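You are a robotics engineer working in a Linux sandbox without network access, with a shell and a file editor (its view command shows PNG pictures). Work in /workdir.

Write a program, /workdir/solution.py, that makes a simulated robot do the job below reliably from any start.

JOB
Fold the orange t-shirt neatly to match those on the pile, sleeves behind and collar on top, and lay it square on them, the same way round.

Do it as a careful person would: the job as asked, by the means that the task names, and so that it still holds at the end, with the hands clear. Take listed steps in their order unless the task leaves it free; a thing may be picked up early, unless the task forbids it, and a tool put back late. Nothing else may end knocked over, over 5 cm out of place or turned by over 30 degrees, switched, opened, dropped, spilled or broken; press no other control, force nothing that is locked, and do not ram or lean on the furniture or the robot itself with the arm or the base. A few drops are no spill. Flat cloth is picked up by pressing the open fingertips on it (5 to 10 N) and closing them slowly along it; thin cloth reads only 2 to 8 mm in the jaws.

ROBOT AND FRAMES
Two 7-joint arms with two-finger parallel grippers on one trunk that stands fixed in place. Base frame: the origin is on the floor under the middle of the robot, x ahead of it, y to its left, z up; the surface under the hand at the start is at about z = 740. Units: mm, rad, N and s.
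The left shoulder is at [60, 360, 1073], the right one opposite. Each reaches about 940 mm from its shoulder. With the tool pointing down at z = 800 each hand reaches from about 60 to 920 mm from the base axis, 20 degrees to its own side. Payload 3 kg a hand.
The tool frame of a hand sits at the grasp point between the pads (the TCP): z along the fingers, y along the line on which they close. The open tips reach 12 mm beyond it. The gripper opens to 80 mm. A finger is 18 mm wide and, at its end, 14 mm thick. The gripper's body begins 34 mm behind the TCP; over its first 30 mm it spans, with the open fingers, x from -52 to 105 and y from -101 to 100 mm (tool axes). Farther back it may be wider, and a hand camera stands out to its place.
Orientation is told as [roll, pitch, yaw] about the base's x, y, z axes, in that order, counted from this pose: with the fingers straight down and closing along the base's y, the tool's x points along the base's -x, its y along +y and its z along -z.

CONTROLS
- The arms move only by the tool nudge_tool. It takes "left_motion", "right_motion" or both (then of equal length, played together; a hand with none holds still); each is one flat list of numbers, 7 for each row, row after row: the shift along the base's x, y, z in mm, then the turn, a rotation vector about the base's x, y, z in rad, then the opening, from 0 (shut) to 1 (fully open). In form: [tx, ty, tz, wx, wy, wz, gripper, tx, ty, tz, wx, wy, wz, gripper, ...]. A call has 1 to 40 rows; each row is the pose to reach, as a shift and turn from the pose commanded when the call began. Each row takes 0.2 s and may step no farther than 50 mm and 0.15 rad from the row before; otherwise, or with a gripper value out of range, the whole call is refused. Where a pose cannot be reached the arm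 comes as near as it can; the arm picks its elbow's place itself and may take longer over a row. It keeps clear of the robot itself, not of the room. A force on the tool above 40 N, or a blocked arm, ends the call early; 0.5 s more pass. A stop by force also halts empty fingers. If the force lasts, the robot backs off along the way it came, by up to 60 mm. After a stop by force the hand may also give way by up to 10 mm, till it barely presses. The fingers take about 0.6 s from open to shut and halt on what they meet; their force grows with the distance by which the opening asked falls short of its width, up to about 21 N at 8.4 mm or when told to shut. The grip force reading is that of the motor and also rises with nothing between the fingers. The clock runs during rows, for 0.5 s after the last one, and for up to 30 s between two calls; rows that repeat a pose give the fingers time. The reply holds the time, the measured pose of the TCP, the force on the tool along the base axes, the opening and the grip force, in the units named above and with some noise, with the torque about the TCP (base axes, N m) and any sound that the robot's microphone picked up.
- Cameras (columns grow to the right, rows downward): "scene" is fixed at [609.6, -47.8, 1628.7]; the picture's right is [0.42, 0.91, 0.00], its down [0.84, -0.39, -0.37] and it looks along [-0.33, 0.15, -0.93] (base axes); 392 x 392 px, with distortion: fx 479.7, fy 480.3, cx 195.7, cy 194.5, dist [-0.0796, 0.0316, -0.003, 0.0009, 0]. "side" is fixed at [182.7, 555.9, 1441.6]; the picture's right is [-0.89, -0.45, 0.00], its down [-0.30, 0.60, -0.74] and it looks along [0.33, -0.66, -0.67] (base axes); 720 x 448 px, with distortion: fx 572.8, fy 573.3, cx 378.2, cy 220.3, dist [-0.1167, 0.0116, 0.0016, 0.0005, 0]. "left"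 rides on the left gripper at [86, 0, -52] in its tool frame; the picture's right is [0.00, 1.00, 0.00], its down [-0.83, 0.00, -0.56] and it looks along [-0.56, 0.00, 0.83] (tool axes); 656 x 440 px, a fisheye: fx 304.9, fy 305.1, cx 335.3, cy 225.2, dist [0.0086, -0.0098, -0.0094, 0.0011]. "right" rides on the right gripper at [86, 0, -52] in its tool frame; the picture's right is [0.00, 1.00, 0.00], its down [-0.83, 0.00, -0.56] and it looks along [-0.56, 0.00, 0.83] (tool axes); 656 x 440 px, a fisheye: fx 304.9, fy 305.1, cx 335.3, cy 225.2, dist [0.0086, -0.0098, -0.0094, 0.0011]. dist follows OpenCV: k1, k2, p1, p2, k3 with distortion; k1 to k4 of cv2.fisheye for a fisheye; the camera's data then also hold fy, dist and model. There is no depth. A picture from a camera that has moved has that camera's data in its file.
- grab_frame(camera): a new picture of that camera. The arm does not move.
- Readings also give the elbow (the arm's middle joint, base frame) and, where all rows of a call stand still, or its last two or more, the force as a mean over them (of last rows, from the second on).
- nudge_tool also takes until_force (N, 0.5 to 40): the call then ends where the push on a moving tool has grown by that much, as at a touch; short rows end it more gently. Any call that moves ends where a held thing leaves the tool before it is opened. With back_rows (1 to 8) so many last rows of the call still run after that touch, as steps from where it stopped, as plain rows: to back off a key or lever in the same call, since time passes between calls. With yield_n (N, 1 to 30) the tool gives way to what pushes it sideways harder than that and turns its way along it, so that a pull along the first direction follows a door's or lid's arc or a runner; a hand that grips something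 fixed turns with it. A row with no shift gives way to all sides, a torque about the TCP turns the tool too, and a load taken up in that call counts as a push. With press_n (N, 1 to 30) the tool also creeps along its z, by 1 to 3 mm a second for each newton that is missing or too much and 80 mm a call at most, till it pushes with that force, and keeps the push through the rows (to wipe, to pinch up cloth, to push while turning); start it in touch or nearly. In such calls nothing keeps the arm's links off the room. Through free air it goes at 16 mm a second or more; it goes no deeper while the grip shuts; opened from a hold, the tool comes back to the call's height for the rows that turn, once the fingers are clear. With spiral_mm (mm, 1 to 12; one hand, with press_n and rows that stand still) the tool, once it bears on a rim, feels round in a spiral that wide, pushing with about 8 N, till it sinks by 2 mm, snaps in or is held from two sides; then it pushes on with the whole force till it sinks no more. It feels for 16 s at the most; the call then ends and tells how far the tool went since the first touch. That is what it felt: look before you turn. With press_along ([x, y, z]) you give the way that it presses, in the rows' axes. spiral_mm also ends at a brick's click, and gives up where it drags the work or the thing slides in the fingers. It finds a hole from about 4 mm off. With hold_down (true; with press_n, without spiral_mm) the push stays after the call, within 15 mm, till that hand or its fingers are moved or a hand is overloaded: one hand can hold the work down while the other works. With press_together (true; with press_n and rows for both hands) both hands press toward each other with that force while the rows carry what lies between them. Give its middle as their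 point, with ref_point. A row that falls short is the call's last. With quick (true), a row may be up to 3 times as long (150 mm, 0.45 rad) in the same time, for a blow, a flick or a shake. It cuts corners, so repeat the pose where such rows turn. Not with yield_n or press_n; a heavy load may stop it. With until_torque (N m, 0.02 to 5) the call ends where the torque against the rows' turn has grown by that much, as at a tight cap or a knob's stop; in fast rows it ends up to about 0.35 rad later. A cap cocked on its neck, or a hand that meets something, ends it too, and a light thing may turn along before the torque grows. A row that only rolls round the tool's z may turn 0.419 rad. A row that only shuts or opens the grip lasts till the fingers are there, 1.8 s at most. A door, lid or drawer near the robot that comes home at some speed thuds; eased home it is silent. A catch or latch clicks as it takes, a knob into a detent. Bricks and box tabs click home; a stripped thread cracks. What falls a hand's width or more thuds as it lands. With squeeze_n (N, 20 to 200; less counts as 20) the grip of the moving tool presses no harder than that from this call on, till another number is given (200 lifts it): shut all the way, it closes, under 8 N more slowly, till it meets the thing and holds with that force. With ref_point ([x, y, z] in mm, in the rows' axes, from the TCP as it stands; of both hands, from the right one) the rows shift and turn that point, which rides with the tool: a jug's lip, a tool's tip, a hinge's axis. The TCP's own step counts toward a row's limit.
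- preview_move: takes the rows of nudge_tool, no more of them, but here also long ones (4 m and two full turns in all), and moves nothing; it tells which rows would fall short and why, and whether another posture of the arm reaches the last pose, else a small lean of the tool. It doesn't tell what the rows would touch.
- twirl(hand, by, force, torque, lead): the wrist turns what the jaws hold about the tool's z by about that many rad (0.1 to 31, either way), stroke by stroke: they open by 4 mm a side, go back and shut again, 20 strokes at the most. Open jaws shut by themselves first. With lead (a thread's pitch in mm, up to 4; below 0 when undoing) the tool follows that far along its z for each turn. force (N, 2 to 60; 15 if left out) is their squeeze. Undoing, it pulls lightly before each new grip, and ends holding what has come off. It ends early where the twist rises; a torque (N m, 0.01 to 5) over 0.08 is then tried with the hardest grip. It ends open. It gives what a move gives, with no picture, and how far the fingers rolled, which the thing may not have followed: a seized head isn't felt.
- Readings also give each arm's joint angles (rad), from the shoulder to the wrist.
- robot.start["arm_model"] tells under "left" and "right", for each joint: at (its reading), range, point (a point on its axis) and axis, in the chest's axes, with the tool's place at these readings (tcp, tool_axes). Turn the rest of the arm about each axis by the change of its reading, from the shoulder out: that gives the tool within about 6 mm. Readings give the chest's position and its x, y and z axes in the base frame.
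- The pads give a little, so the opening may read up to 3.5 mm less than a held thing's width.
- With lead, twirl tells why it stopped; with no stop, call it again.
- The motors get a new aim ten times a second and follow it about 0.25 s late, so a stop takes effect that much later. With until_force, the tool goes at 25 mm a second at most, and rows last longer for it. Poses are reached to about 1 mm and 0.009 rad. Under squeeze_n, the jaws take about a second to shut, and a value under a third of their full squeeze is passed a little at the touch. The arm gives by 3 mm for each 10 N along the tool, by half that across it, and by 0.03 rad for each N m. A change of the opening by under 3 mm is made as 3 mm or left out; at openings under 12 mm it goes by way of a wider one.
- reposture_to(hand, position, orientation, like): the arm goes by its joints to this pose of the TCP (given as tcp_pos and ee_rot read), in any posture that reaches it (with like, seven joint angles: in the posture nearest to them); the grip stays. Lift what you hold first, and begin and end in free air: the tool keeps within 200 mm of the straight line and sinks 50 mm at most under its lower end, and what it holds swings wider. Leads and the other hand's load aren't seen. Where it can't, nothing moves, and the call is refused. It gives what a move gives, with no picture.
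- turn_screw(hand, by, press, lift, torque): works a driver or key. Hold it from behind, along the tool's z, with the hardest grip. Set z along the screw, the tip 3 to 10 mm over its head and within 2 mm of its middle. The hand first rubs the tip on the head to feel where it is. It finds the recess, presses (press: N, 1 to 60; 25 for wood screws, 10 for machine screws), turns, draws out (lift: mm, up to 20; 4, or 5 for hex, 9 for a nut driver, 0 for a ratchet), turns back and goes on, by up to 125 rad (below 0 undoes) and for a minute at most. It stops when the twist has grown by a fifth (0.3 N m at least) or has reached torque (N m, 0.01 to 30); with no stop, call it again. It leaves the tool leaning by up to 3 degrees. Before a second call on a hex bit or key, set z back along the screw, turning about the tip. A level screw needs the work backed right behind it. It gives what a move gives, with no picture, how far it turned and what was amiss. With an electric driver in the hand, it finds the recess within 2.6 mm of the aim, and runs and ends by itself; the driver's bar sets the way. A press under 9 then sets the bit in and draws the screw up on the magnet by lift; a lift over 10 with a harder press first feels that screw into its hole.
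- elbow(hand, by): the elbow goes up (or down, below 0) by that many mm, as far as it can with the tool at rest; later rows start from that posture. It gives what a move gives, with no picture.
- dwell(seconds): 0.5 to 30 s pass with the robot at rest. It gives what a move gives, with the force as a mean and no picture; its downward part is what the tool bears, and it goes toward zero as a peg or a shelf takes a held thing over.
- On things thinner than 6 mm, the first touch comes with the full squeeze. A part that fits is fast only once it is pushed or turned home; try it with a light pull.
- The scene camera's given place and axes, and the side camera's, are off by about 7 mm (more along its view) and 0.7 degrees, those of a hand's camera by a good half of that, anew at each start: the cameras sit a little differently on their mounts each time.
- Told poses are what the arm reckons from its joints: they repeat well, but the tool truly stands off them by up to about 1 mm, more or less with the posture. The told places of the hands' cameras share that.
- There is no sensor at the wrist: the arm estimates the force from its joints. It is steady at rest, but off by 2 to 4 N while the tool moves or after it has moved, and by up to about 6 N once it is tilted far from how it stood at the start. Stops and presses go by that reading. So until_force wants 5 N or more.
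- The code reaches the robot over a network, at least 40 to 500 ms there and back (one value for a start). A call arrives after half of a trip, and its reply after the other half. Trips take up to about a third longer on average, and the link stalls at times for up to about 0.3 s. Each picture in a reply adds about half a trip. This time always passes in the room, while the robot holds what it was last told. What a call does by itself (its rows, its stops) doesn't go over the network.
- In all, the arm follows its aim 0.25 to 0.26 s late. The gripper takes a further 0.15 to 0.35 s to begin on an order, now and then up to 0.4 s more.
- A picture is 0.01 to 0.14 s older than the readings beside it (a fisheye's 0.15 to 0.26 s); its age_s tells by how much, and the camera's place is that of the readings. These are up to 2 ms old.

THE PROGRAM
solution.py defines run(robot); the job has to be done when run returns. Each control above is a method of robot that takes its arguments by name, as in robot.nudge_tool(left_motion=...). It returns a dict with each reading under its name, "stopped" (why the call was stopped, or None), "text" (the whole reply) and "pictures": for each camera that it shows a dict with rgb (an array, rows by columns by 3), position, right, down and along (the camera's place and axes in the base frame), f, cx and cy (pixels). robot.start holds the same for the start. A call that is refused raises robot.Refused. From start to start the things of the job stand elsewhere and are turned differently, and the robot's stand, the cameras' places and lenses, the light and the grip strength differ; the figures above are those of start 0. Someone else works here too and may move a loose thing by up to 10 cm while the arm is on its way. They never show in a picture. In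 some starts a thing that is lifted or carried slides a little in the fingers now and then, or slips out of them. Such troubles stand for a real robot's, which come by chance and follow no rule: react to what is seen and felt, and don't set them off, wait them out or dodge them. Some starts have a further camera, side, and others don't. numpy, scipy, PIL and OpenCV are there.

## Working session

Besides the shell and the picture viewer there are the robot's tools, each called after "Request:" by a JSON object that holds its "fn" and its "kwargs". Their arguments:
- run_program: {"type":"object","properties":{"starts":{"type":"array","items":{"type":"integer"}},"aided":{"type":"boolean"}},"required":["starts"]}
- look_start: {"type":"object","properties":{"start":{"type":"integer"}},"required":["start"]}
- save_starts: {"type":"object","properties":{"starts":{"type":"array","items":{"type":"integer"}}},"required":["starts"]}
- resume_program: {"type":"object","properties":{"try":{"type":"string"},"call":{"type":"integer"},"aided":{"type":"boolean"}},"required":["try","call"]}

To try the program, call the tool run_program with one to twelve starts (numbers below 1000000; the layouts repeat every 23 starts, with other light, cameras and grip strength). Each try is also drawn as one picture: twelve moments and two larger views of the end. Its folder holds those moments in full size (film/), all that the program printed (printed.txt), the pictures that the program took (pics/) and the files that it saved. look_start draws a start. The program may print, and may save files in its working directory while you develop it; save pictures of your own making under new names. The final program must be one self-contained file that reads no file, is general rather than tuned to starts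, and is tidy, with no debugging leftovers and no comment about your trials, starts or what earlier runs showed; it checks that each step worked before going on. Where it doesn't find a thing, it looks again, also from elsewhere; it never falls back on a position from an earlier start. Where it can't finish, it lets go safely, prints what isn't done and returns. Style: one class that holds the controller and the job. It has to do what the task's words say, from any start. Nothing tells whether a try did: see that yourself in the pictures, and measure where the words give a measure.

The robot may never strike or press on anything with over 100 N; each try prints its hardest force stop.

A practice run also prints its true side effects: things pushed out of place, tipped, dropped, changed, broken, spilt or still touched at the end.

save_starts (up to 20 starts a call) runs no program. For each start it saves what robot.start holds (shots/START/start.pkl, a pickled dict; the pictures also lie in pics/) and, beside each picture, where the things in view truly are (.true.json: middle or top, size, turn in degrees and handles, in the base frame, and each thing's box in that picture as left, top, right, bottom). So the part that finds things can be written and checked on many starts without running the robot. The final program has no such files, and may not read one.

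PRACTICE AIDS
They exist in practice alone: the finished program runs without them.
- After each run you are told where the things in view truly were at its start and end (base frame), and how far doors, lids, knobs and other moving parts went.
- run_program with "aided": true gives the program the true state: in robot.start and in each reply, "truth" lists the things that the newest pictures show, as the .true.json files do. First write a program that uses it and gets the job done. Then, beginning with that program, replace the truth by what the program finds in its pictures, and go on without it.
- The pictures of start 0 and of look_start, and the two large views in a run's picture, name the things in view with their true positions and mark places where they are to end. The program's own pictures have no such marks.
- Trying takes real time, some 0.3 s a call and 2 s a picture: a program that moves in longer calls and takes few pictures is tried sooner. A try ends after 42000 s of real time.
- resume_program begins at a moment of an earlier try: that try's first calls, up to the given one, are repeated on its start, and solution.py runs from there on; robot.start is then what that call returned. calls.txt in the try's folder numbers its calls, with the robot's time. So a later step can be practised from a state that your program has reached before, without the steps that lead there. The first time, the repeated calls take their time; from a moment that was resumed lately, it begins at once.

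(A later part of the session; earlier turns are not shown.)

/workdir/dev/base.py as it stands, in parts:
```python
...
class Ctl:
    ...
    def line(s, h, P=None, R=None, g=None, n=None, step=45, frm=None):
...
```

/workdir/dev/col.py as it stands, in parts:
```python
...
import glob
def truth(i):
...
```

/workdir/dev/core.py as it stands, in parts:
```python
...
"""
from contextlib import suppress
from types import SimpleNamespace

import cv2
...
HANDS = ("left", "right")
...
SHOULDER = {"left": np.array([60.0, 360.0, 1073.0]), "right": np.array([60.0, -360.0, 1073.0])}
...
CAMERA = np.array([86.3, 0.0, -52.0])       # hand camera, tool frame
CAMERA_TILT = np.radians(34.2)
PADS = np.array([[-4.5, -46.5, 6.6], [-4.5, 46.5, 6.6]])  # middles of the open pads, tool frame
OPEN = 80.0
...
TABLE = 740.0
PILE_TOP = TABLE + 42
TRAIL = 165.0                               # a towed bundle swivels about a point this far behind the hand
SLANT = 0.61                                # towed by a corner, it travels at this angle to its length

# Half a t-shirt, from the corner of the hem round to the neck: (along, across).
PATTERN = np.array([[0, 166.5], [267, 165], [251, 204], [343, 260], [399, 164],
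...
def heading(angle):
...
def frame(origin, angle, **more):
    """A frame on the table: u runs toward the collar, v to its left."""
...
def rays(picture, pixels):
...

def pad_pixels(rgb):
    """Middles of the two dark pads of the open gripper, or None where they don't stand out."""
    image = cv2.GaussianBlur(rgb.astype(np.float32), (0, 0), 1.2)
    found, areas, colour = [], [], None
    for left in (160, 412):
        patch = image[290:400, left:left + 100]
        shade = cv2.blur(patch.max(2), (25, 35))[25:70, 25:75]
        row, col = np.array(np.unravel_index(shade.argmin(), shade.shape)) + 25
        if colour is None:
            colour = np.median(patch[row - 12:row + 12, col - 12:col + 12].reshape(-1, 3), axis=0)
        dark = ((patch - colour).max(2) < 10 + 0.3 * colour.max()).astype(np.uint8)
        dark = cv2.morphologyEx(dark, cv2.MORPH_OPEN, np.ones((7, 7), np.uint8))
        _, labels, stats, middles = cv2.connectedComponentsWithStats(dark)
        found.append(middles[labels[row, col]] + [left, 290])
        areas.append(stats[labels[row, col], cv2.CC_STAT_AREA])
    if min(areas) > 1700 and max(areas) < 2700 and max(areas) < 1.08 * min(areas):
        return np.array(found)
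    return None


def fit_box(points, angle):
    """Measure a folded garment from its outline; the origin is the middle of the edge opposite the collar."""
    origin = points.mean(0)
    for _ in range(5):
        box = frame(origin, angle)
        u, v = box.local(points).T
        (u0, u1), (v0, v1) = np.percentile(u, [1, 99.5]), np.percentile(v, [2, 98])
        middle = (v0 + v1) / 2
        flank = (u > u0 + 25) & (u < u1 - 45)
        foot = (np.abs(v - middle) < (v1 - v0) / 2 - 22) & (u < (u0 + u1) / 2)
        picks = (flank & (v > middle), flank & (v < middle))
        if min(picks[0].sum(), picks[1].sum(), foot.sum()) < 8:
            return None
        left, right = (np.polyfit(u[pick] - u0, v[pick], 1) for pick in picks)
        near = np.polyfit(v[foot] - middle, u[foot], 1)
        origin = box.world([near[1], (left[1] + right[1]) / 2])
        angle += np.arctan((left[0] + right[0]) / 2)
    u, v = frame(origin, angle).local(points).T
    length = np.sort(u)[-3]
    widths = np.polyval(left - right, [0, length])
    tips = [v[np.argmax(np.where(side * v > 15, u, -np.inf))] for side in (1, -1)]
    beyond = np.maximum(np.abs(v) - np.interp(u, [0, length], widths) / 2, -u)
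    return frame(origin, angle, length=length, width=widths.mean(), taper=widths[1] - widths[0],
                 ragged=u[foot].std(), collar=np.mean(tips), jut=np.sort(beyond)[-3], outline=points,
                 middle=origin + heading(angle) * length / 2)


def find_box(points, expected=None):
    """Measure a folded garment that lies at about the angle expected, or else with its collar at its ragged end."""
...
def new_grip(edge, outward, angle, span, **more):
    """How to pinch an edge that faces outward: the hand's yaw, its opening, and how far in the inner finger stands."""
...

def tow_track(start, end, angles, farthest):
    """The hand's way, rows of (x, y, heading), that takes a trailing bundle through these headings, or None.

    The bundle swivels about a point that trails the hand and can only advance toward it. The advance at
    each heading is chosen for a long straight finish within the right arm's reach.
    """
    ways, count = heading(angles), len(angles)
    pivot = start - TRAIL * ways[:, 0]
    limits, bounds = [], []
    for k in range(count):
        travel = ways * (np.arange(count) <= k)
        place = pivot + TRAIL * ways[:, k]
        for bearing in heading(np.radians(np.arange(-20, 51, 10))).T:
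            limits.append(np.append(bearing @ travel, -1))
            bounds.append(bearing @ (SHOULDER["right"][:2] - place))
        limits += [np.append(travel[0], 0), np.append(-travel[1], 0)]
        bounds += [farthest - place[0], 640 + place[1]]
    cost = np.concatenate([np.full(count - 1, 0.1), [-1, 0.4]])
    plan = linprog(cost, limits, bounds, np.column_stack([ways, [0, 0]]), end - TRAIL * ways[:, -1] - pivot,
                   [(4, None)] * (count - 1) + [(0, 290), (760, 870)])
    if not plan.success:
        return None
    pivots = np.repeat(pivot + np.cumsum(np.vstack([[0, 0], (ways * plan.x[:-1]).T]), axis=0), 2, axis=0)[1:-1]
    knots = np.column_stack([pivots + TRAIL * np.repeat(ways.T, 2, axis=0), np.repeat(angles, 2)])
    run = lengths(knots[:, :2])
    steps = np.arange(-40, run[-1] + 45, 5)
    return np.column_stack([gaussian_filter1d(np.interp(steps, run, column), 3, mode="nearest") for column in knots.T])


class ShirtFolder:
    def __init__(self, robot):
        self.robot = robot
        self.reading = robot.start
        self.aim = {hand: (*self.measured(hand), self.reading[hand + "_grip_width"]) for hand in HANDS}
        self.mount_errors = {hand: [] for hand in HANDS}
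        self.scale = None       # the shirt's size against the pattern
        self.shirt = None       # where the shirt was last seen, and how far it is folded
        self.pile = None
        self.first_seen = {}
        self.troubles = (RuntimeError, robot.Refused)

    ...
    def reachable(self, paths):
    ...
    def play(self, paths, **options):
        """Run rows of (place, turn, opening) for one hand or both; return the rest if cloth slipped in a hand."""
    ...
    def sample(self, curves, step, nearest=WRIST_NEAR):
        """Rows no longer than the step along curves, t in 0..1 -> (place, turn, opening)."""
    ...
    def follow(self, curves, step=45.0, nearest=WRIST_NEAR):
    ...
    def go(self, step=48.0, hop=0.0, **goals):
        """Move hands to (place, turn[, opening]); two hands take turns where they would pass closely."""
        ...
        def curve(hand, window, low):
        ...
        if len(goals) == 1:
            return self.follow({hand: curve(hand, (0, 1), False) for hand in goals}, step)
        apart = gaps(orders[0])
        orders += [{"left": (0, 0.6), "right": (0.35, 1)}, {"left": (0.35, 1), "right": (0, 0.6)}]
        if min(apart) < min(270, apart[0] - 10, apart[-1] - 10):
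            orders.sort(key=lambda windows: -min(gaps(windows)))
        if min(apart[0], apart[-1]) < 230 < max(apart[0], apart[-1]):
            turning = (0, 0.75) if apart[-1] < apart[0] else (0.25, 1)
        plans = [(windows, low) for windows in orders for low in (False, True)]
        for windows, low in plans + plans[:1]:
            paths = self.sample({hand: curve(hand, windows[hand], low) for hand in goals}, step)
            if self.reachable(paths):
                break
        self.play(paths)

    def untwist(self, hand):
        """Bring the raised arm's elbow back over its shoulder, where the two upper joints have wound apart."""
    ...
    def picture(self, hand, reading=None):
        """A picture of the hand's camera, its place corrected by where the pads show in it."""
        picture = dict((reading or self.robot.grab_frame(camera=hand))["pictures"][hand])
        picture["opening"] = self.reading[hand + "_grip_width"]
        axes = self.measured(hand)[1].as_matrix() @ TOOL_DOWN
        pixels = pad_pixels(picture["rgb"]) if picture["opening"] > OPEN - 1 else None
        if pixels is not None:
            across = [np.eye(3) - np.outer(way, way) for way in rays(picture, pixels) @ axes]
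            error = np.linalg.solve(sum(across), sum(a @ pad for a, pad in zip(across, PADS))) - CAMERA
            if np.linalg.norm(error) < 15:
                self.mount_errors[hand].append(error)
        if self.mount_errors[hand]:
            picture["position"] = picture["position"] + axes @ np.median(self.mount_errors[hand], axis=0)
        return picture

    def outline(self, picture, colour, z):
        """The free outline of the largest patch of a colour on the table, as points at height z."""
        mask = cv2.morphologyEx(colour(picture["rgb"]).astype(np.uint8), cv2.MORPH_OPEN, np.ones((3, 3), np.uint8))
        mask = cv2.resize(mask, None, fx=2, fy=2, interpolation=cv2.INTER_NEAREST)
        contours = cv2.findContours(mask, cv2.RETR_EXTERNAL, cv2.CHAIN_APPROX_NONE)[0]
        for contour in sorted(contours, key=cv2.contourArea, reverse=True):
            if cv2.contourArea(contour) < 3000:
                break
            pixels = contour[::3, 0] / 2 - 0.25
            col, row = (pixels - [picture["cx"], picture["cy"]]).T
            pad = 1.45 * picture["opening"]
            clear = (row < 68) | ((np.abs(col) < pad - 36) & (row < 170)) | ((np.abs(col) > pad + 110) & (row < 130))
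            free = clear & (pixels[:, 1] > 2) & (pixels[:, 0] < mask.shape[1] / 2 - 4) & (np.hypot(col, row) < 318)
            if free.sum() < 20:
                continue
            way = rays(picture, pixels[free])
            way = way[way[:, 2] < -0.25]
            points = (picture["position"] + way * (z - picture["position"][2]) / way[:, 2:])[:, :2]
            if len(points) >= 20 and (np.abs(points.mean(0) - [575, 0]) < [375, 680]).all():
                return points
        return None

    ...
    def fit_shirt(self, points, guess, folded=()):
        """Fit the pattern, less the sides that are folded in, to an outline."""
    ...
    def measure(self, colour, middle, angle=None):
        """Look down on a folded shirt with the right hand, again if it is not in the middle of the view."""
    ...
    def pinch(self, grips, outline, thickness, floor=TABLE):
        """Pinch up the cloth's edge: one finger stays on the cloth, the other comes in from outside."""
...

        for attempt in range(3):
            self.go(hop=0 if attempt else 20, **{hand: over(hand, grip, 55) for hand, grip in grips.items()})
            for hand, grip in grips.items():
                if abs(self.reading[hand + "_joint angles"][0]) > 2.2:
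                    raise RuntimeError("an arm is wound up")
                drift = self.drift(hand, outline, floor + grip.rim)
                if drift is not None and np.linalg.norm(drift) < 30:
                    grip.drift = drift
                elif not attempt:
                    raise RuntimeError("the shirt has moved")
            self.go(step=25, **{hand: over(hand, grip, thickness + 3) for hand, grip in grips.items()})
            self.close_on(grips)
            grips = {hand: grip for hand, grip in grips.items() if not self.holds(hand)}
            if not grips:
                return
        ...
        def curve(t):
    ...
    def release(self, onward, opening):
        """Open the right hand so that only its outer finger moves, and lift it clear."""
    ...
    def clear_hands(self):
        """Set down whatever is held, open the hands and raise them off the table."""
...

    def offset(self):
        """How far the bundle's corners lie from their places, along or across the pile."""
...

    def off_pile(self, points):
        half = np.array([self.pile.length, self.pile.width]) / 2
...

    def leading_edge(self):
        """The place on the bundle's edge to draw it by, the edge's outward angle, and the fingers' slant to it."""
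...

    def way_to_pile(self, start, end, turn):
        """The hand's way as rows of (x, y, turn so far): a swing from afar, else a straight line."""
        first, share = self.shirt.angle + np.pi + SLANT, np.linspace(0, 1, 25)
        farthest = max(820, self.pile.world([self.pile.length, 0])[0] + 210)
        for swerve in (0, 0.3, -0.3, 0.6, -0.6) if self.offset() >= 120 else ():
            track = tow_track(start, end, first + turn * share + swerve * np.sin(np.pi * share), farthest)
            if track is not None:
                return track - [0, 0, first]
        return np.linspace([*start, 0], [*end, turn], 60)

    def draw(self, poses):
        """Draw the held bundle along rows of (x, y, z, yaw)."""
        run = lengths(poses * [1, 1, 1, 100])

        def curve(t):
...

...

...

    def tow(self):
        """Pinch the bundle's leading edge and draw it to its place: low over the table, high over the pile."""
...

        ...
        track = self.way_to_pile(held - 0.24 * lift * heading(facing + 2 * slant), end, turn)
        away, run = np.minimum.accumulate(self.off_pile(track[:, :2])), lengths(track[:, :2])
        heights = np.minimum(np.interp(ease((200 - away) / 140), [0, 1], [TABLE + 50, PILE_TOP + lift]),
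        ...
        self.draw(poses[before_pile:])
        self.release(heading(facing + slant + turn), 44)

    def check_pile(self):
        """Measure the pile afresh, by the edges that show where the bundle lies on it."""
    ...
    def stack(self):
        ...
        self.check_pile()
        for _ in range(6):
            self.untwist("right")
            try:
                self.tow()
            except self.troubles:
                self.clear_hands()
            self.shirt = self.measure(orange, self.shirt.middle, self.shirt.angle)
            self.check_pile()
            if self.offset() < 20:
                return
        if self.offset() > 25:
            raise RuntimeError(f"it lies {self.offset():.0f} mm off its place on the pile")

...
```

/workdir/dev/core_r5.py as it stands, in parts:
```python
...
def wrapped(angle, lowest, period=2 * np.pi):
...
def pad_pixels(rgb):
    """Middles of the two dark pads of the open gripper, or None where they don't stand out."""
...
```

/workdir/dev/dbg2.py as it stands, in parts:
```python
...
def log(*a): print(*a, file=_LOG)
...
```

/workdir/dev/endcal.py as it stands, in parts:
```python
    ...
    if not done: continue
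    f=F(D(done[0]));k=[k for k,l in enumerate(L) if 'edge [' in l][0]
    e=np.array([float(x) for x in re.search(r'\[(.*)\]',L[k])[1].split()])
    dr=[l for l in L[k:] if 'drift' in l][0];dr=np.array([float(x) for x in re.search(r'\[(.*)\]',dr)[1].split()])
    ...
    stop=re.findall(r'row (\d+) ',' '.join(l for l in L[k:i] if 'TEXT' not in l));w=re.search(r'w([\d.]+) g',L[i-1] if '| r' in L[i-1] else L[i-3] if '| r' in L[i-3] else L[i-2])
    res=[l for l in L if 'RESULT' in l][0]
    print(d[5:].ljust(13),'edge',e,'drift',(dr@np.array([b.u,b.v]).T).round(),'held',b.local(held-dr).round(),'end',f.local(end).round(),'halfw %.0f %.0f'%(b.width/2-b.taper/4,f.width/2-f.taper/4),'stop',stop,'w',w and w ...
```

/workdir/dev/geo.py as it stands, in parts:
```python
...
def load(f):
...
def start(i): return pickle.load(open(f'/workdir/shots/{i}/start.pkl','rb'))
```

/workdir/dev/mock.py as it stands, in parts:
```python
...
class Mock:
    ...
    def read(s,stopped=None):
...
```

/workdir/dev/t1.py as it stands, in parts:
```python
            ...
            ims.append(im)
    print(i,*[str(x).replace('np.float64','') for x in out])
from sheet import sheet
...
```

```bash
cd /workdir; python3 - <<'E'
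s=open('dev/endcal.py').read()
s=s.replace("""k=[k for k,l in enumerate(L) if 'edge [' in l][0]
    e=np.array([float(x) for x in re.search(r'\\[(.*)\\]',L[k])[1].split()])""","""k=[k for k,l in enumerate(L) if "'stage': 3" in l][0];e=''""").replace("r'\\[(.*)\\]',dr","r'\\[(.*?)\\]',dr").replace("res=[l for l in L if 'RESULT' in l][0]","res='%s %.1f len %.0f %.0f'%(p.local(f.world([f.length/2,0])).round()-[107,0],np.degrees(wrapped(f.angle-p.angle,-np.pi)),b.length,f.length)").replace("res[14:45]","res")
open('dev/endcal.py','w').write(s)
E
python3 dev/endcal.py 011 012
```

```text
011_start0    edge  drift [-5. -4.] held [ 42. -72.] end [ 27. -76.] halfw 93 94 stop [] w 7.2 [-7. -8.] -1.9 len 226 220
011_start1    edge  drift [-5. -0.] held [ 41. -71.] end [ 27. -69.] halfw 94 93 stop [] w 8.3 [ -9. -10.] 0.9 len 225 222
011_start11   edge  drift [-6. -2.] held [ 37. -59.] end [ 26. -71.] halfw 96 95 stop [] w 7.0 [ -5. -12.] 0.3 len 229 228
011_start12   edge  drift [-8.  4.] held [ 37. -55.] end [ 26. -55.] halfw 91 91 stop [] w 8.3 [ -9. -20.] 2.4 len 221 223
011_start17   edge  drift [-3. -8.] held [ 43. -66.] end [ 24. -70.] halfw 89 86 stop [] w 8.4 [-7. -6.] 0.2 len 226 219
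011_start18   edge  drift [-5. -5.] held [ 35. -62.] end [ 21. -66.] halfw 95 94 stop [] w 7.2 [  3. -18.] -2.6 len 221 225
011_start19   edge  drift [-5.  2.] held [ 35. -58.] end [ 21. -62.] halfw 92 92 stop [] w 8.1 [ -8. -11.] 2.4 len 216 215
011_start21   edge  drift [-2. -8.] held [ 46. -64.] end [ 30. -71.] halfw 90 92 stop [] w 7.6 [-17.  -0.] 3.4 len 219 219
011_start3    edge  drift [-6. -4.] held [ 34. -62.] end [ 26. -70.] halfw 94 96 stop [] w 7.4 [ -7. -18.] -4.4 len 218 214
011_start6    edge  drift [-3.  2.] held [ 44. -68.] end [ 26. -68.] halfw 93 93 stop [] w 8.3 [ -3. -16.] -4.2 len 220 221
011_start8    edge  drift [-4. -4.] held [ 36. -53.] end [ 25. -60.] halfw 89 90 stop [] w 6.7 [-10. -17.] -0.9 len 208 215
012_start117  edge  drift [-5. -8.] held [ 33. -74.] end [ 31. -74.] halfw 90 89 stop ['19'] w 7.3 [-12.  -3.] -1.8 len 228 224
012_start120  edge  drift [-2.  0.] held [ 46. -72.] end [ 31. -73.] halfw 96 96 stop [] w 8.4 [-2.  2.] 0.9 len 227 229
012_start122  edge  drift [ 0. -6.] held [ 40. -72.] end [ 25. -73.] halfw 91 91 stop [] w 7.9 [-3.  2.] 0.5 len 228 222
012_start128  edge  drift [-2.  0.] held [ 45. -68.] end [ 30. -65.] halfw 88 86 stop [] w 8.8 [ 1. -2.] 0.5 len 219 217
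012_start129  edge  drift [ -3. -13.] held [ 31. -75.] end [ 25. -83.] halfw 91 87 stop ['19'] w 4.0 [-14.  13.] 3.8 len 227 226
012_start131  edge  drift [-0.  1.] held [ 43. -73.] end [ 30. -73.] halfw 97 95 stop [] w 8.0 [-5.  1.] 1.5 len 225 226
012_start135  edge  drift [-9. -1.] held [ 32. -75.] end [ 26. -73.] halfw 94 91 stop ['19'] w 7.6 [-14.   6.] 5.0 len 232 230
012_start137  edge  drift [-0. -1.] held [ 40. -72.] end [ 27. -79.] halfw 93 88 stop [] w 7.8 [-6.  7.] 0.2 len 234 225
```

```bash
cd /workdir; cat > /tmp/t.py <<'E'
import sys; sys.path.insert(0,'/workdir/dev')
from col import truth; from geo import *; import core,glob
for i in (10,15,2,13):
    t=truth(i)
    print(i,{k:(v['centre'],v['size']) for k,v in t.items() if 'folded' in k})
ims=[]
for s in (125,130,117,128):
    d=f'runs/012_start{s}';F=sorted(glob.glob(d+'/pics/*_right.png'))
    for f in F[:3]:
        p=load(f);px=core.pad_pixels(p['rgb']);print(s,f[-13:],np.round(p['position']),None if px is None else px.round(1).tolist(),p['f'],p['cx'],p['cy'])
    p=load(F[1]);ims.append(p['rgb'][...,::-1])
cv2.imwrite('/tmp/a.png',np.vstack([np.hstack(ims[:2]),np.hstack(ims[2:])]))
E
python3 /tmp/t.py
```

```text
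10 {'folded blue t-shirt': ([443.0, -367.0, 771.0], [189.0, 229.0, 21.0]), 'folded green t-shirt': ([453.0, -370.0, 750.0], [189.0, 229.0, 21.0])}
15 {'folded blue t-shirt': ([515.0, -392.0, 771.0], [189.0, 229.0, 21.0]), 'folded green t-shirt': ([524.0, -393.0, 750.0], [189.0, 229.0, 21.0])}
2 {'folded blue t-shirt': ([422.0, -352.0, 771.0], [189.0, 229.0, 21.0]), 'folded green t-shirt': ([432.0, -348.0, 750.0], [189.0, 229.0, 21.0])}
13 {'folded blue t-shirt': ([456.0, -445.0, 771.0], [189.0, 229.0, 21.0]), 'folded green t-shirt': ([465.0, -440.0, 750.0], [189.0, 229.0, 21.0])}
125 000_right.png [ 452. -315. 1101.] None 304.9 335.3 225.2
125 004_right.png [ 447. -386. 1120.] None 304.9 335.3 225.2
125 007_right.png [ 385. -374. 1120.] [[179.6, 359.5], [467.9, 363.9]] 304.9 335.3 225.2
130 000_right.png [ 376. -229. 1052.] None 304.9 335.3 225.2
130 004_right.png [ 456. -408. 1120.] None 304.9 335.3 225.2
130 008_right.png [250. 222. 859.] None 304.9 335.3 225.2
117 000_right.png [ 512. -142. 1080.] [[208.3, 343.2], [464.6, 342.9]] 304.9 335.3 225.2
117 004_right.png [ 455. -368. 1120.] [[206.0, 344.4], [465.5, 343.5]] 304.9 335.3 225.2
117 007_right.png [ 370. -355. 1120.] [[206.0, 344.4], [465.4, 343.3]] 304.9 335.3 225.2
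128 000_right.png [ 459. -299. 1027.] None 304.9 335.3 225.2
128 004_right.png [ 452. -464. 1119.] None 304.9 335.3 225.2
128 008_right.png [172. 128. 858.] None 304.9 335.3 225.2
```

View /tmp/a.png

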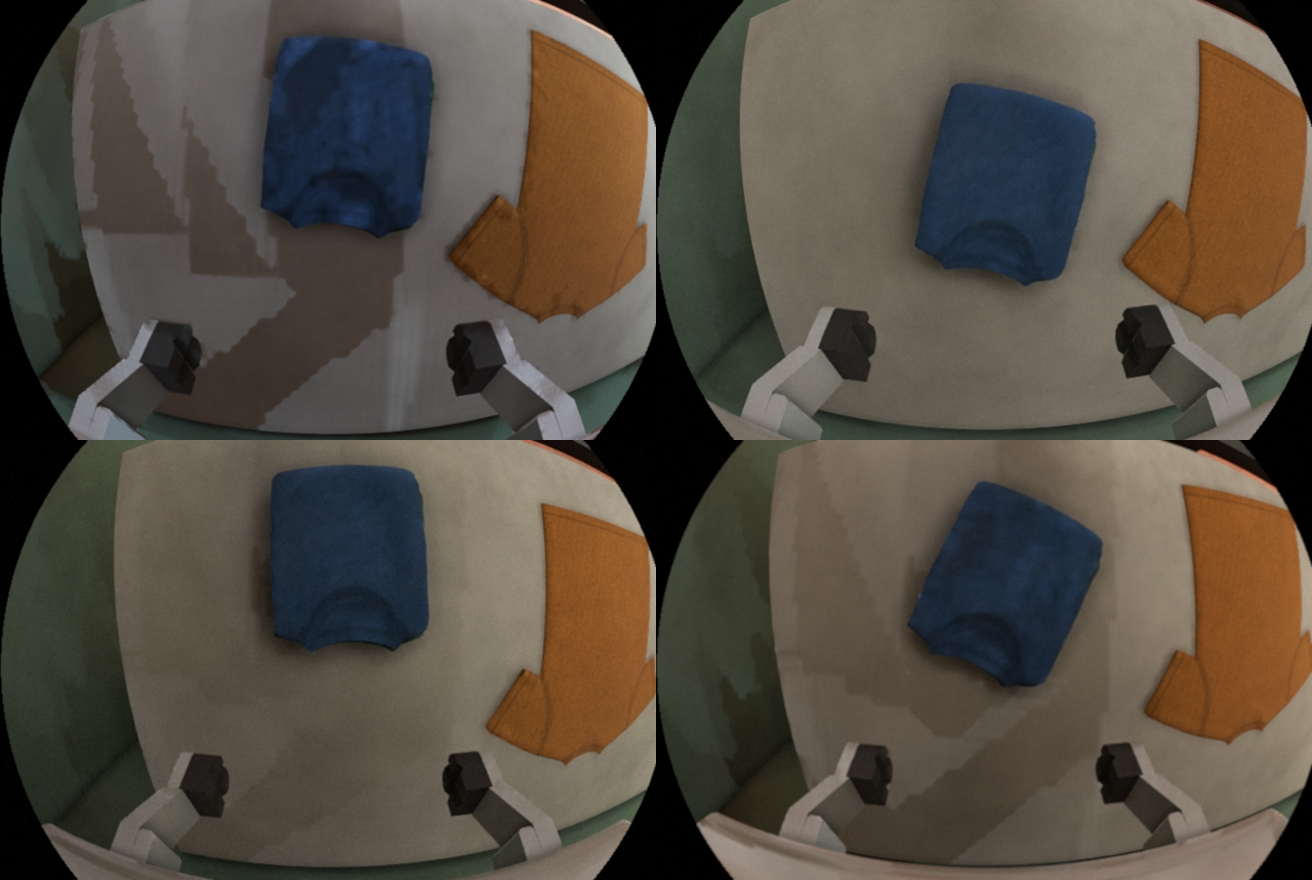

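```bash
cd /workdir; cat > /tmp/t.py <<'E'
import sys; sys.path.insert(0,'/workdir/dev')
from col import truth; from geo import *; import core,glob,types
from core import *
class R: pass
def job():
    r=R();r.start=start(0);r.Refused=KeyError;return ShirtFolder(r)
def prep(p):
    p=dict(p);p['opening']=80
    for k in('position','right','down','along'):p[k]=np.array(p[k])
    return p
J=job()
def meas(p,name):
    p=prep(p);o=J.outline(p,blue,774);b=None if o is None else find_box(o)
    o=J.outline(p,orange,742);s=None
    if o is not None: s=J.fit_shirt(o,frame([o[:,0].max()-450,o[:,1].mean()],0.))
    print(name,'pile',b and (b.middle.round(),round(b.length),round(b.width)),'shirt',s and (s.origin.round(),round(s.scale,3),round(s.misfit,1)))
for s in (125,130,117,128):
    t=truth(s%23);k=np.array(t['orange t-shirt']['own_corners']);print('truth',t['folded blue t-shirt']['centre'],(k[0]+k[1])/2,t['orange t-shirt']['size'])
    d=f'runs/012_start{s}'
    for f in sorted(glob.glob(d+'/pics/00[0-4]_right.png')+glob.glob(d+'/pics/00[0-4]_left.png')): meas(load(f),f[5:])
    for c in('left','right'): meas(start(s%23)['pictures'][c],'shot '+c)
E
python3 /tmp/t.py
```

```text
Traceback (most recent call last):
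  File "/tmp/t.py", line 18, in <module>
    t=truth(s%23);k=np.array(t['orange t-shirt']['own_corners']);print('truth',t['folded blue t-shirt']['centre'],(k[0]+k[1])/2,t['orange t-shirt']['size'])
                                                                                                                                ~~~~~~~~~~~~~~~~~~~^^^^^^^^
KeyError: 'size'
```

```bash
cd /workdir; sed -i "s/,t\['orange t-shirt'\]\['size'\])/,np.linalg.norm(k[0]-k[1]).round())/" /tmp/t.py; python3 /tmp/t.py | sed 's/np.float64//g; s/array//g'
```

```text
truth [443.0, -367.0, 771.0] [282.5  60.5 742. ] 332.0
012_start125/pics/000_left.png pile None shirt (([281.,  64.]), (0.995), (1.6))
012_start125/pics/000_right.png pile None shirt (([265.,  57.]), (1.016), (2.6))
012_start125/pics/003_left.png pile (([ 438., -365.]), 210, 176) shirt (([284.,  60.]), (0.985), (1.6))
012_start125/pics/004_right.png pile (([ 435., -374.]), 227, 184) shirt (([267.,  64.]), (1.017), (3.6))
shot left pile None shirt (([272.,  57.]), (1.016), (1.7))
shot right pile None shirt (([278.,  56.]), (1.001), (2.1))
truth [515.0, -392.0, 771.0] [300.5  60.  742. ] 333.0
012_start130/pics/000_left.png pile None shirt (([289.,  56.]), (1.024), (1.6))
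012_start130/pics/000_right.png pile (([ 503., -397.]), 221, 181) shirt (([284.,  59.]), (1.005), (2.4))
012_start130/pics/003_left.png pile (([ 507., -400.]), 214, 179) shirt (([296.,  56.]), (1.0), (1.7))
012_start130/pics/004_right.png pile (([ 505., -391.]), 222, 181) shirt (([284.,  67.]), (1.009), (3.6))
shot left pile None shirt (([296.,  66.]), (0.996), (1.4))
shot right pile (([ 516., -393.]), 215, 175) shirt (([299.,  57.]), (1.002), (2.3))
truth [422.0, -352.0, 771.0] [305.5  98.5 742. ] 333.0
012_start117/pics/000_left.png pile None shirt (([299.,  93.]), (1.015), (1.7))
012_start117/pics/000_right.png pile None shirt (([303.,  91.]), (0.99), (1.8))
012_start117/pics/003_left.png pile (([ 423., -360.]), 215, 180) shirt (([303.,  95.]), (1.0), (1.7))
012_start117/pics/004_right.png pile (([ 420., -354.]), 216, 176) shirt (([304.,  91.]), (0.974), (2.4))
shot left pile None shirt (([305., 102.]), (0.988), (1.9))
shot right pile (([ 424., -350.]), 213, 174) shirt (([309., 100.]), (0.995), (1.8))
truth [456.0, -445.0, 771.0] [259.5 -20.5 742. ] 332.0
012_start128/pics/000_left.png pile None shirt (([249., -28.]), (1.025), (1.7))
012_start128/pics/000_right.png pile (([ 470., -448.]), 166, 173) shirt (([270., -31.]), (0.961), (1.7))
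012_start128/pics/003_left.png pile (([ 452., -453.]), 216, 176) shirt (([259., -25.]), (1.01), (1.8))
012_start128/pics/004_right.png pile (([ 456., -446.]), 212, 172) shirt (([268., -34.]), (0.957), (3.0))
shot left pile None shirt (([263., -11.]), (0.975), (1.5))
shot right pile None shirt (([250., -27.]), (1.004), (1.2))
```

```bash
cd /workdir; cat > dev/padtest.py <<'E'
import sys; sys.path.insert(0,'/workdir/dev')
from geo import *; import glob,core
from core import *
def pad2(rgb,dbg=False):
    image = cv2.GaussianBlur(rgb.astype(np.float32), (0, 0), 1.2)
    found, areas, colour = [], [], None
    for left in (135, 405):
        patch = image[285:420, left:left + 130]
        shade = cv2.blur(patch.max(2), (25, 35))[30:90, 35:95]
        row, col = np.array(np.unravel_index(shade.argmin(), shade.shape)) + [30, 35]
        if colour is None:
            colour = np.median(patch[row - 12:row + 12, col - 12:col + 12].reshape(-1, 3), axis=0)
        dark = ((patch - colour).max(2) < 10 + 0.3 * colour.max()).astype(np.uint8)
        dark = cv2.morphologyEx(dark, cv2.MORPH_OPEN, np.ones((7, 7), np.uint8))
        _, labels, stats, middles = cv2.connectedComponentsWithStats(dark)
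        found.append(middles[labels[row, col]] + [left, 285])
        areas.append(stats[labels[row, col], cv2.CC_STAT_AREA])
    return np.array(found),np.array(areas)
def err(p,px):
    p=dict(p);p.update(right=np.array([0,1.,0]),down=np.array([-np.cos(CAMERA_TILT),0,-np.sin(CAMERA_TILT)]),along=np.array([-np.sin(CAMERA_TILT),0,np.cos(CAMERA_TILT)]))
    across=[np.eye(3)-np.outer(w,w) for w in rays(p,px)]
    return np.linalg.solve(sum(across),sum(a@q for a,q in zip(across,PADS)))-CAMERA
if __name__=='__main__':
  for d in sorted(glob.glob('runs/012_start*')):
    for h in HANDS:
        F=[f for f in sorted(glob.glob(f'{d}/pics/*_{h}.png')) if '000_' in f or (load(f)['position'][2]>1060 and load(f)['along'][2]<-0.85)][:4]
        out=[]
        for f in F:
            p=load(f);px,a=pad2(p['rgb']);out.append('%s%s%s'%('*' if pad_pixels(p['rgb']) is not None else ' ',a.tolist(),err(p,px).round().astype(int).tolist()))
        print(d[-3:],h[0],*out)
E
python3 dev/padtest.py | tr -d ','
```

```text
117 l *[2450 2345][-1 -1 5]  [2380 2326][-2 -1 5]  [2610 2330][0 -1 5] *[2509 2358][-1 -1 5]
117 r *[2381 2221][0 0 1] *[2154 2269][-1 0 2] *[2159 2252][-1 0 2] *[2158 2296][-1 0 2]
119 l *[2198 2200][-2 3 4] *[2178 2179][-2 3 4] *[2183 2179][-2 3 4] *[2183 2167][-2 3 3]
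119 r *[2043 2093][0 -3 -2] *[2019 2072][0 -3 -2] *[2037 2098][0 -3 -2] *[2028 2101][0 -3 -2]
120 l *[2265 2238][0 -3 5]  [2584 2194][2 -4 4]  [2641 2214][3 -4 4]  [2624 2196][3 -4 4]
120 r *[2501 2499][-7 0 2] *[1788 1832][-4 0 2]  [1785 2387][-5 -1 2]  [1827 2069][-5 0 2]
122 l *[2459 2417][-3 -3 6]  [1620 1513][1 -3 5]  [2194 1512][-1 -2 5]  [2151 1529][0 -2 5]
122 r  [2199 1809][1 -2 -4]  [1414 1763][2 -2 -3]  [1405 1415][3 -2 -3]  [1405 1564][2 -2 -3]
124 l *[2265 2237][-5 -1 1] *[2273 2190][-5 -1 1] *[2254 2204][-5 -1 1]
124 r *[2312 2308][-2 -1 7] *[2368 2317][-2 -1 7]
125 l  [2133 1410][3 -1 -2]  [2268 1337][6 -2 -2]
125 r  [2730 3059][-12 4 14]  [1912 2039][-8 4 14] *[1951 1910][-7 5 14]
128 l  [3852 2572][-5 3 6]  [2943 2427][0 1 7]  [2997 2445][0 1 7]  [2889 2406][0 1 7]
128 r  [2030 2353][4 0 -6]  [1443 1913][3 -2 -5] *[1814 1892][2 -1 -5] *[1862 1900][2 -1 -5]
129 l *[2220 2246][-2 -1 2]  [2468 2189][0 -2 1] *[2222 2191][-2 -1 2] *[2138 2182][-1 -1 2]
129 r *[1960 2018][4 0 -1]  [1685 1923][4 0 -1] *[1841 1937][4 0 -1] *[1963 1975][4 0 -1]
130 l *[2337 2359][-2 1 7] *[2362 2366][-2 1 7] *[2377 2373][-1 1 7] *[2386 2369][-2 1 7]
130 r  [2952 2944][-13 -2 9]  [2842 2938][-13 -2 10]  [2864 2967][-13 -2 10]  [2874 2969][-13 -2 9]
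131 l *[2147 2114][2 -2 2]  [2375 2081][4 -3 1]  [2392 2070][4 -3 1]  [2415 2095][4 -3 1]
131 r *[2134 2143][-2 0 -4]  [1668 1823][-1 0 -4]  [1589 1776][0 0 -5] *[2060 2093][-2 0 -4]
135 l *[1773 1778][7 6 -5] *[1810 1798][7 6 -5]  [2144 1801][10 5 -6] *[1815 1784][7 6 -5]
135 r *[2143 2107][2 -3 0] *[1992 2062][2 -3 1] *[2015 2091][2 -3 1] *[1987 2032][2 -3 1]
137 l *[2252 2443][2 3 3]  [1841 1659][2 2 5]  [1824 1678][2 2 4]  [2034 1502][3 3 4]
137 r  [1917 1686][3 -1 -4]  [1214 1226][7 -2 -3]  [1217 1229][7 -2 -3]  [1220 1264][7 -2 -4]
```

```bash
cd /workdir; cat > /tmp/ed.py <<'E'
s=open('/workdir/dev/core.py').read()
def rep(a,b,n=1):
    global s
    assert s.count(a)==n,(s.count(a),a)
    s=s.replace(a,b)
def between(a,b,new):
    global s
    i=s.index(a);j=s.index(b,i);s=s[:i]+new+s[j:]

# pads
between('def pad_pixels','def fit_box','''def pad_pixels(rgb):
    """Middles of the two dark pads of the open gripper, and how far their areas are from the right size."""
    image = cv2.GaussianBlur(rgb.astype(np.float32), (0, 0), 1.2)
    found, areas, colour = [], [], None
    for left in (135, 405):
        patch = image[285:420, left:left + 130]
        shade = cv2.blur(patch.max(2), (25, 35))[30:90, 35:95]
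        row, col = np.array(np.unravel_index(shade.argmin(), shade.shape)) + [30, 35]
        if colour is None:
            colour = np.median(patch[row - 12:row + 12, col - 12:col + 12].reshape(-1, 3), axis=0)
        dark = ((patch - colour).max(2) < 10 + 0.3 * colour.max()).astype(np.uint8)
        dark = cv2.morphologyEx(dark, cv2.MORPH_OPEN, np.ones((7, 7), np.uint8))
        _, labels, stats, middles = cv2.connectedComponentsWithStats(dark)
        found.append(middles[labels[row, col]] + [left, 285])
        areas.append(stats[labels[row, col], cv2.CC_STAT_AREA])
    return np.array(found), np.abs(np.log(np.array(areas) / (0.033 * (found[1][0] - found[0][0]) ** 2))).max()


''')
rep("self.mount_errors = {hand: [] for hand in HANDS}","self.mounts = {hand: (0.6, np.zeros(3)) for hand in HANDS}     # (doubt, offset) of each hand's camera")
between('''        pixels = pad_pixels(picture["rgb"]) if''','''    def outline(''','''        if picture["opening"] > OPEN - 1:
            pixels, doubt = pad_pixels(picture["rgb"])
            across = [np.eye(3) - np.outer(way, way) for way in rays(picture, pixels) @ axes]
            offset = np.linalg.solve(sum(across), sum(a @ pad for a, pad in zip(across, PADS))) - CAMERA
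            if doubt < self.mounts[hand][0] and np.linalg.norm(offset) < 28:
                self.mounts[hand] = doubt, offset
        picture["position"] = picture["position"] + axes @ self.mounts[hand][1]
        return picture

''')

# tow track
between('def tow_track','    if not plan.success','''def tow_track(start, end, angles, farthest, corner, late):
    """The hand's way, rows of (x, y, heading), that takes a trailing bundle through these headings, or None.

    The bundle swivels about a point that trails the hand and can only advance toward it. The advance at
    each heading is chosen for a long straight finish within the right arm's reach. The bundle keeps clear
    of the pile's corner until the raised hand leads it over, with so many late steps of the turn to go.
    """
    ways, count = heading(angles), len(angles)
    pivot = start - TRAIL * ways[:, 0]
    limits, bounds = [], []
    for k, angle in enumerate(angles):
        travel = ways * (np.arange(count) <= k)
        place = pivot + TRAIL * ways[:, k]
        fences = [(bearing, SHOULDER["right"][:2], -1) for bearing in heading(np.radians(np.arange(-20, 51, 10))).T]
        fences += [([1, 0], [farthest, 0], 0), ([0, -1], [0, -640], 0)]
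        if k == count - 1 - late:
            fences.append((heading(angle + np.pi / 2), corner + 35 * heading(angle + np.pi / 2), 0))
        elif k < count - 1 - late and abs(angle - angles[-1]) < np.pi / 2:
            fences.append((heading(angle - SLANT), corner - 38 * heading(angle - SLANT), 0))
        for normal, post, reach in fences:
            limits.append(np.append(normal @ travel, reach))
            bounds.append(normal @ (post - place))
    cost = np.concatenate([np.full(count - 1, 0.1), [-1, 0.4]])
    plan = linprog(cost, limits, bounds, np.column_stack([ways, [0, 0]]), end - TRAIL * ways[:, -1] - pivot,
                   [(4, None)] * (count - 1) + [(70, 290), (760, 870)])
''')
between('    def way_to_pile','    def draw(','''    def way_to_pile(self, start, end, turn):
        """The hand's way as rows of (x, y, turn so far): a swing from afar, else a straight line."""
        first, share = self.shirt.angle + np.pi + SLANT, np.linspace(0, 1, 25)
        farthest = max(820, self.pile.world([self.pile.length, 0])[0] + 210)
        corner = self.pile.world([self.pile.length, self.pile.width / 2 + 5])
        for swerve, late in product((0, 0.3, -0.3, 0.6, -0.6), (*range(7), 25)) if self.offset() >= AFAR else ():
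            angles = first + turn * share + swerve * np.sin(np.pi * share)
            track = tow_track(start, end, angles, farthest, corner, late)
            if track is not None:
                return track - [0, 0, first]
        return np.linspace([*start, 0], [*end, turn], 60)

''')
rep("from contextlib import suppress\n","from contextlib import suppress\nfrom itertools import product\n")
rep("SLANT = 0.61 ","AFAR = 120.0                                # from farther off than this it is swung, not pulled straight\nSLANT = 0.61 ")
rep('''AFAR = 120.0                                # from farther off than this it is swung, not pulled straight
SLANT = 0.61                                # towed by a corner, it travels at this angle to its length
''','''SLANT = 0.61                                # towed by a corner, it travels at this angle to its length
AFAR = 120.0                                # from farther off its place it is swung, not pulled straight
''')

# pulls
between('    def offset(self)','    def off_pile','''    def offset(self, pose=None):
        """How far the bundle's corners lie from their places, along or across the pile."""
        corners = np.array([[0, -0.5], [0, 0.5], [1, -0.5], [1, 0.5]]) * [self.shirt.length, self.shirt.width]
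        return np.abs(self.target().local((pose or self.shirt).world(corners)) - corners).max()

''')
between('    def leading_edge','    def way_to_pile','''    def next_pull(self):
        """A spot on the bundle's edge, the way to draw it out, and the pose that gives; None if no pull helps."""
        bundle, target = self.shirt, self.target()
        corner = bundle.width / 2 - bundle.taper / 4 - 4
        if self.offset() >= AFAR:
            return np.array([0, -corner]), np.pi + 0.38, target
        holds = [([0, sign * corner], np.pi - sign * 0.38, np.pi - sign * SLANT) for sign in (1, -1)]
        holds += [([0, share * corner], np.pi, np.pi) for share in (-0.5, 0, 0.5)]
        holds += [([share * bundle.length, sign * bundle.width / 2], sign * np.pi / 2, sign * np.pi / 2)
                  for share in (0.2, 0.35, 0.5, 0.65) for sign in (1, -1)]
        pulls = []
        for (spot, outward, way), distance in product(holds, range(10, 160, 4)):
            spot = np.array(spot)
            lever = (spot - [bundle.length / 2, 0]) @ heading(way - np.pi / 2)
            angle = bundle.angle + distance * lever / (80 ** 2 + lever ** 2)
            pulls.append((spot, outward, frame(frame(bundle.world(spot + distance * heading(way)), angle).world(-spot), angle)))
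        best = min(pulls, key=lambda pull: self.offset(pull[2]))
        return best if self.offset(best[2]) < self.offset() - 5 else None

''')
between('    def tow(self)','        away, run =','''    def tow(self, spot, outward, goal):
        """Pinch the bundle's edge and draw it to a new pose: low over the table, high over the pile."""
        bundle = self.shirt
        turn = wrapped(goal.angle - bundle.angle, -1.5 * np.pi)
        edge = bundle.outline[np.linalg.norm(bundle.outline - bundle.world(spot), axis=1).argmin()]
        last_yaw = wrapped(goal.angle + outward + np.pi / 2, goal.angle - 1.75, np.pi)
        grip = new_grip(edge, bundle.angle + outward, last_yaw - turn, span=50, roll=0.14, rim=20, level=True)
        floor = PILE_TOP if self.off_pile(edge - grip.bite * grip.outward) < 15 else TABLE
        self.pinch({"right": grip}, bundle.outline, 16, floor)

        held, end = self.aim["right"][0][:2], goal.world(spot - 29 * heading(outward))
        lift = min(14 + 0.25 * np.linalg.norm(end - held), 58)
        inward = (bundle.middle - held) / np.linalg.norm(bundle.middle - held)
        track = self.way_to_pile(held + 0.24 * lift * inward, end, turn)
''')
rep("self.release(heading(facing + slant + turn), 44)","self.release(heading(goal.angle + outward), 44)")
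between('''        for _ in range(6):
            self.untwist("right")''','''        if self.offset() > 25''','''        for _ in range(6):
            pull = self.next_pull() if self.offset() >= 20 else None
            if pull is None:
                break
            self.untwist("right")
            try:
                self.tow(*pull)
            except self.troubles:
                self.clear_hands()
            self.shirt = self.measure(orange, self.shirt.middle, self.shirt.angle)
            self.check_pile()
''')
rep('''                    grip.drift = drift
''','''                    # The height of a thick rim is not known well, which misleads along the line of sight.
                    grip.drift = drift if grip.rim < 10 else (drift @ grip.outward) * grip.outward
''')

# arms
rep('''        plans = [(windows, low) for windows in orders for low in (False, True)]
        for windows, low in plans + plans[:1]:
            paths = self.sample({hand: curve(hand, windows[hand], low) for hand in goals}, step)
            if self.reachable(paths):
                break
        self.play(paths)
''','''        for windows, low in product(orders, (False, True)):
            paths = self.sample({hand: curve(hand, windows[hand], low) for hand in goals}, step)
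            if self.reachable(paths):
                return self.play(paths)
        if any(map(self.holds_shut, HANDS)):
            return self.follow({hand: curve(hand, (0, 1), False) for hand in goals}, step)
        waiting = list(goals)
        while waiting:
            plans = (self.sample({hand: curve(hand, (0, 1), low)}, step) for low in (False, True) for hand in waiting)
            paths = next(filter(self.reachable, plans), None)
            if paths is None:
                raise RuntimeError("the arms find no way to their places")
            self.play(paths)
            waiting.remove(*paths)
''')
open('/workdir/dev/core.py','w').write(s)
E
python3 /tmp/ed.py; grep -h "preview" runs/011_start*/log.txt runs/012_start*/log.txt | sed -E 's/^#[0-9]+ //; s/row [0-9, ]+//g; s/short by [0-9.]+ mm and [0-9.]+ rad//' | cut -c1-130 | sort | uniq -c | sort -rn | head -20; for d in runs/011_start* runs/012_start*; do echo $d $(grep preview $d/log.txt | cut -d' ' -f1); done
```

```text
      7 preview right hand would fall short: (: the arm would meet the other arm; ; another posture of the arm reaches the last pose)
      1 preview left hand would fall short: (: the arm would meet the other arm; ; another posture of the arm reaches the last pose) right
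runs/011_start0
runs/011_start1
runs/011_start11
runs/011_start12
runs/011_start17
runs/011_start18
runs/011_start19
runs/011_start21
runs/011_start22
runs/011_start3
runs/011_start6
runs/011_start8
runs/012_start117 #18
runs/012_start119
runs/012_start120
runs/012_start122
runs/012_start124
runs/012_start125 #20 #21 #22
runs/012_start128
runs/012_start129 #17
runs/012_start130 #17
runs/012_start131
runs/012_start135 #16
runs/012_start137 #17
```

```bash
cd /workdir; cat runs/*/log.txt runs/*/printed.txt 2>/dev/null | grep -o -E "\(row [0-9]+: [^;)]*" | sed -E 's/\(row [0-9]+: //' | sort | uniq -c | sort -rn | head
```

```text
     21 joint 4 at its end (1 is at the shoulder
     18 the arm would meet the other arm
      3 the arm would meet the robot's body
      3 the arm is stretched
      3 joint 2, 4 at its end (1 is at the shoulder
      2 joint 1, 2 at its end (1 is at the shoulder
      1 joint 1 at its end (1 is at the shoulder
```

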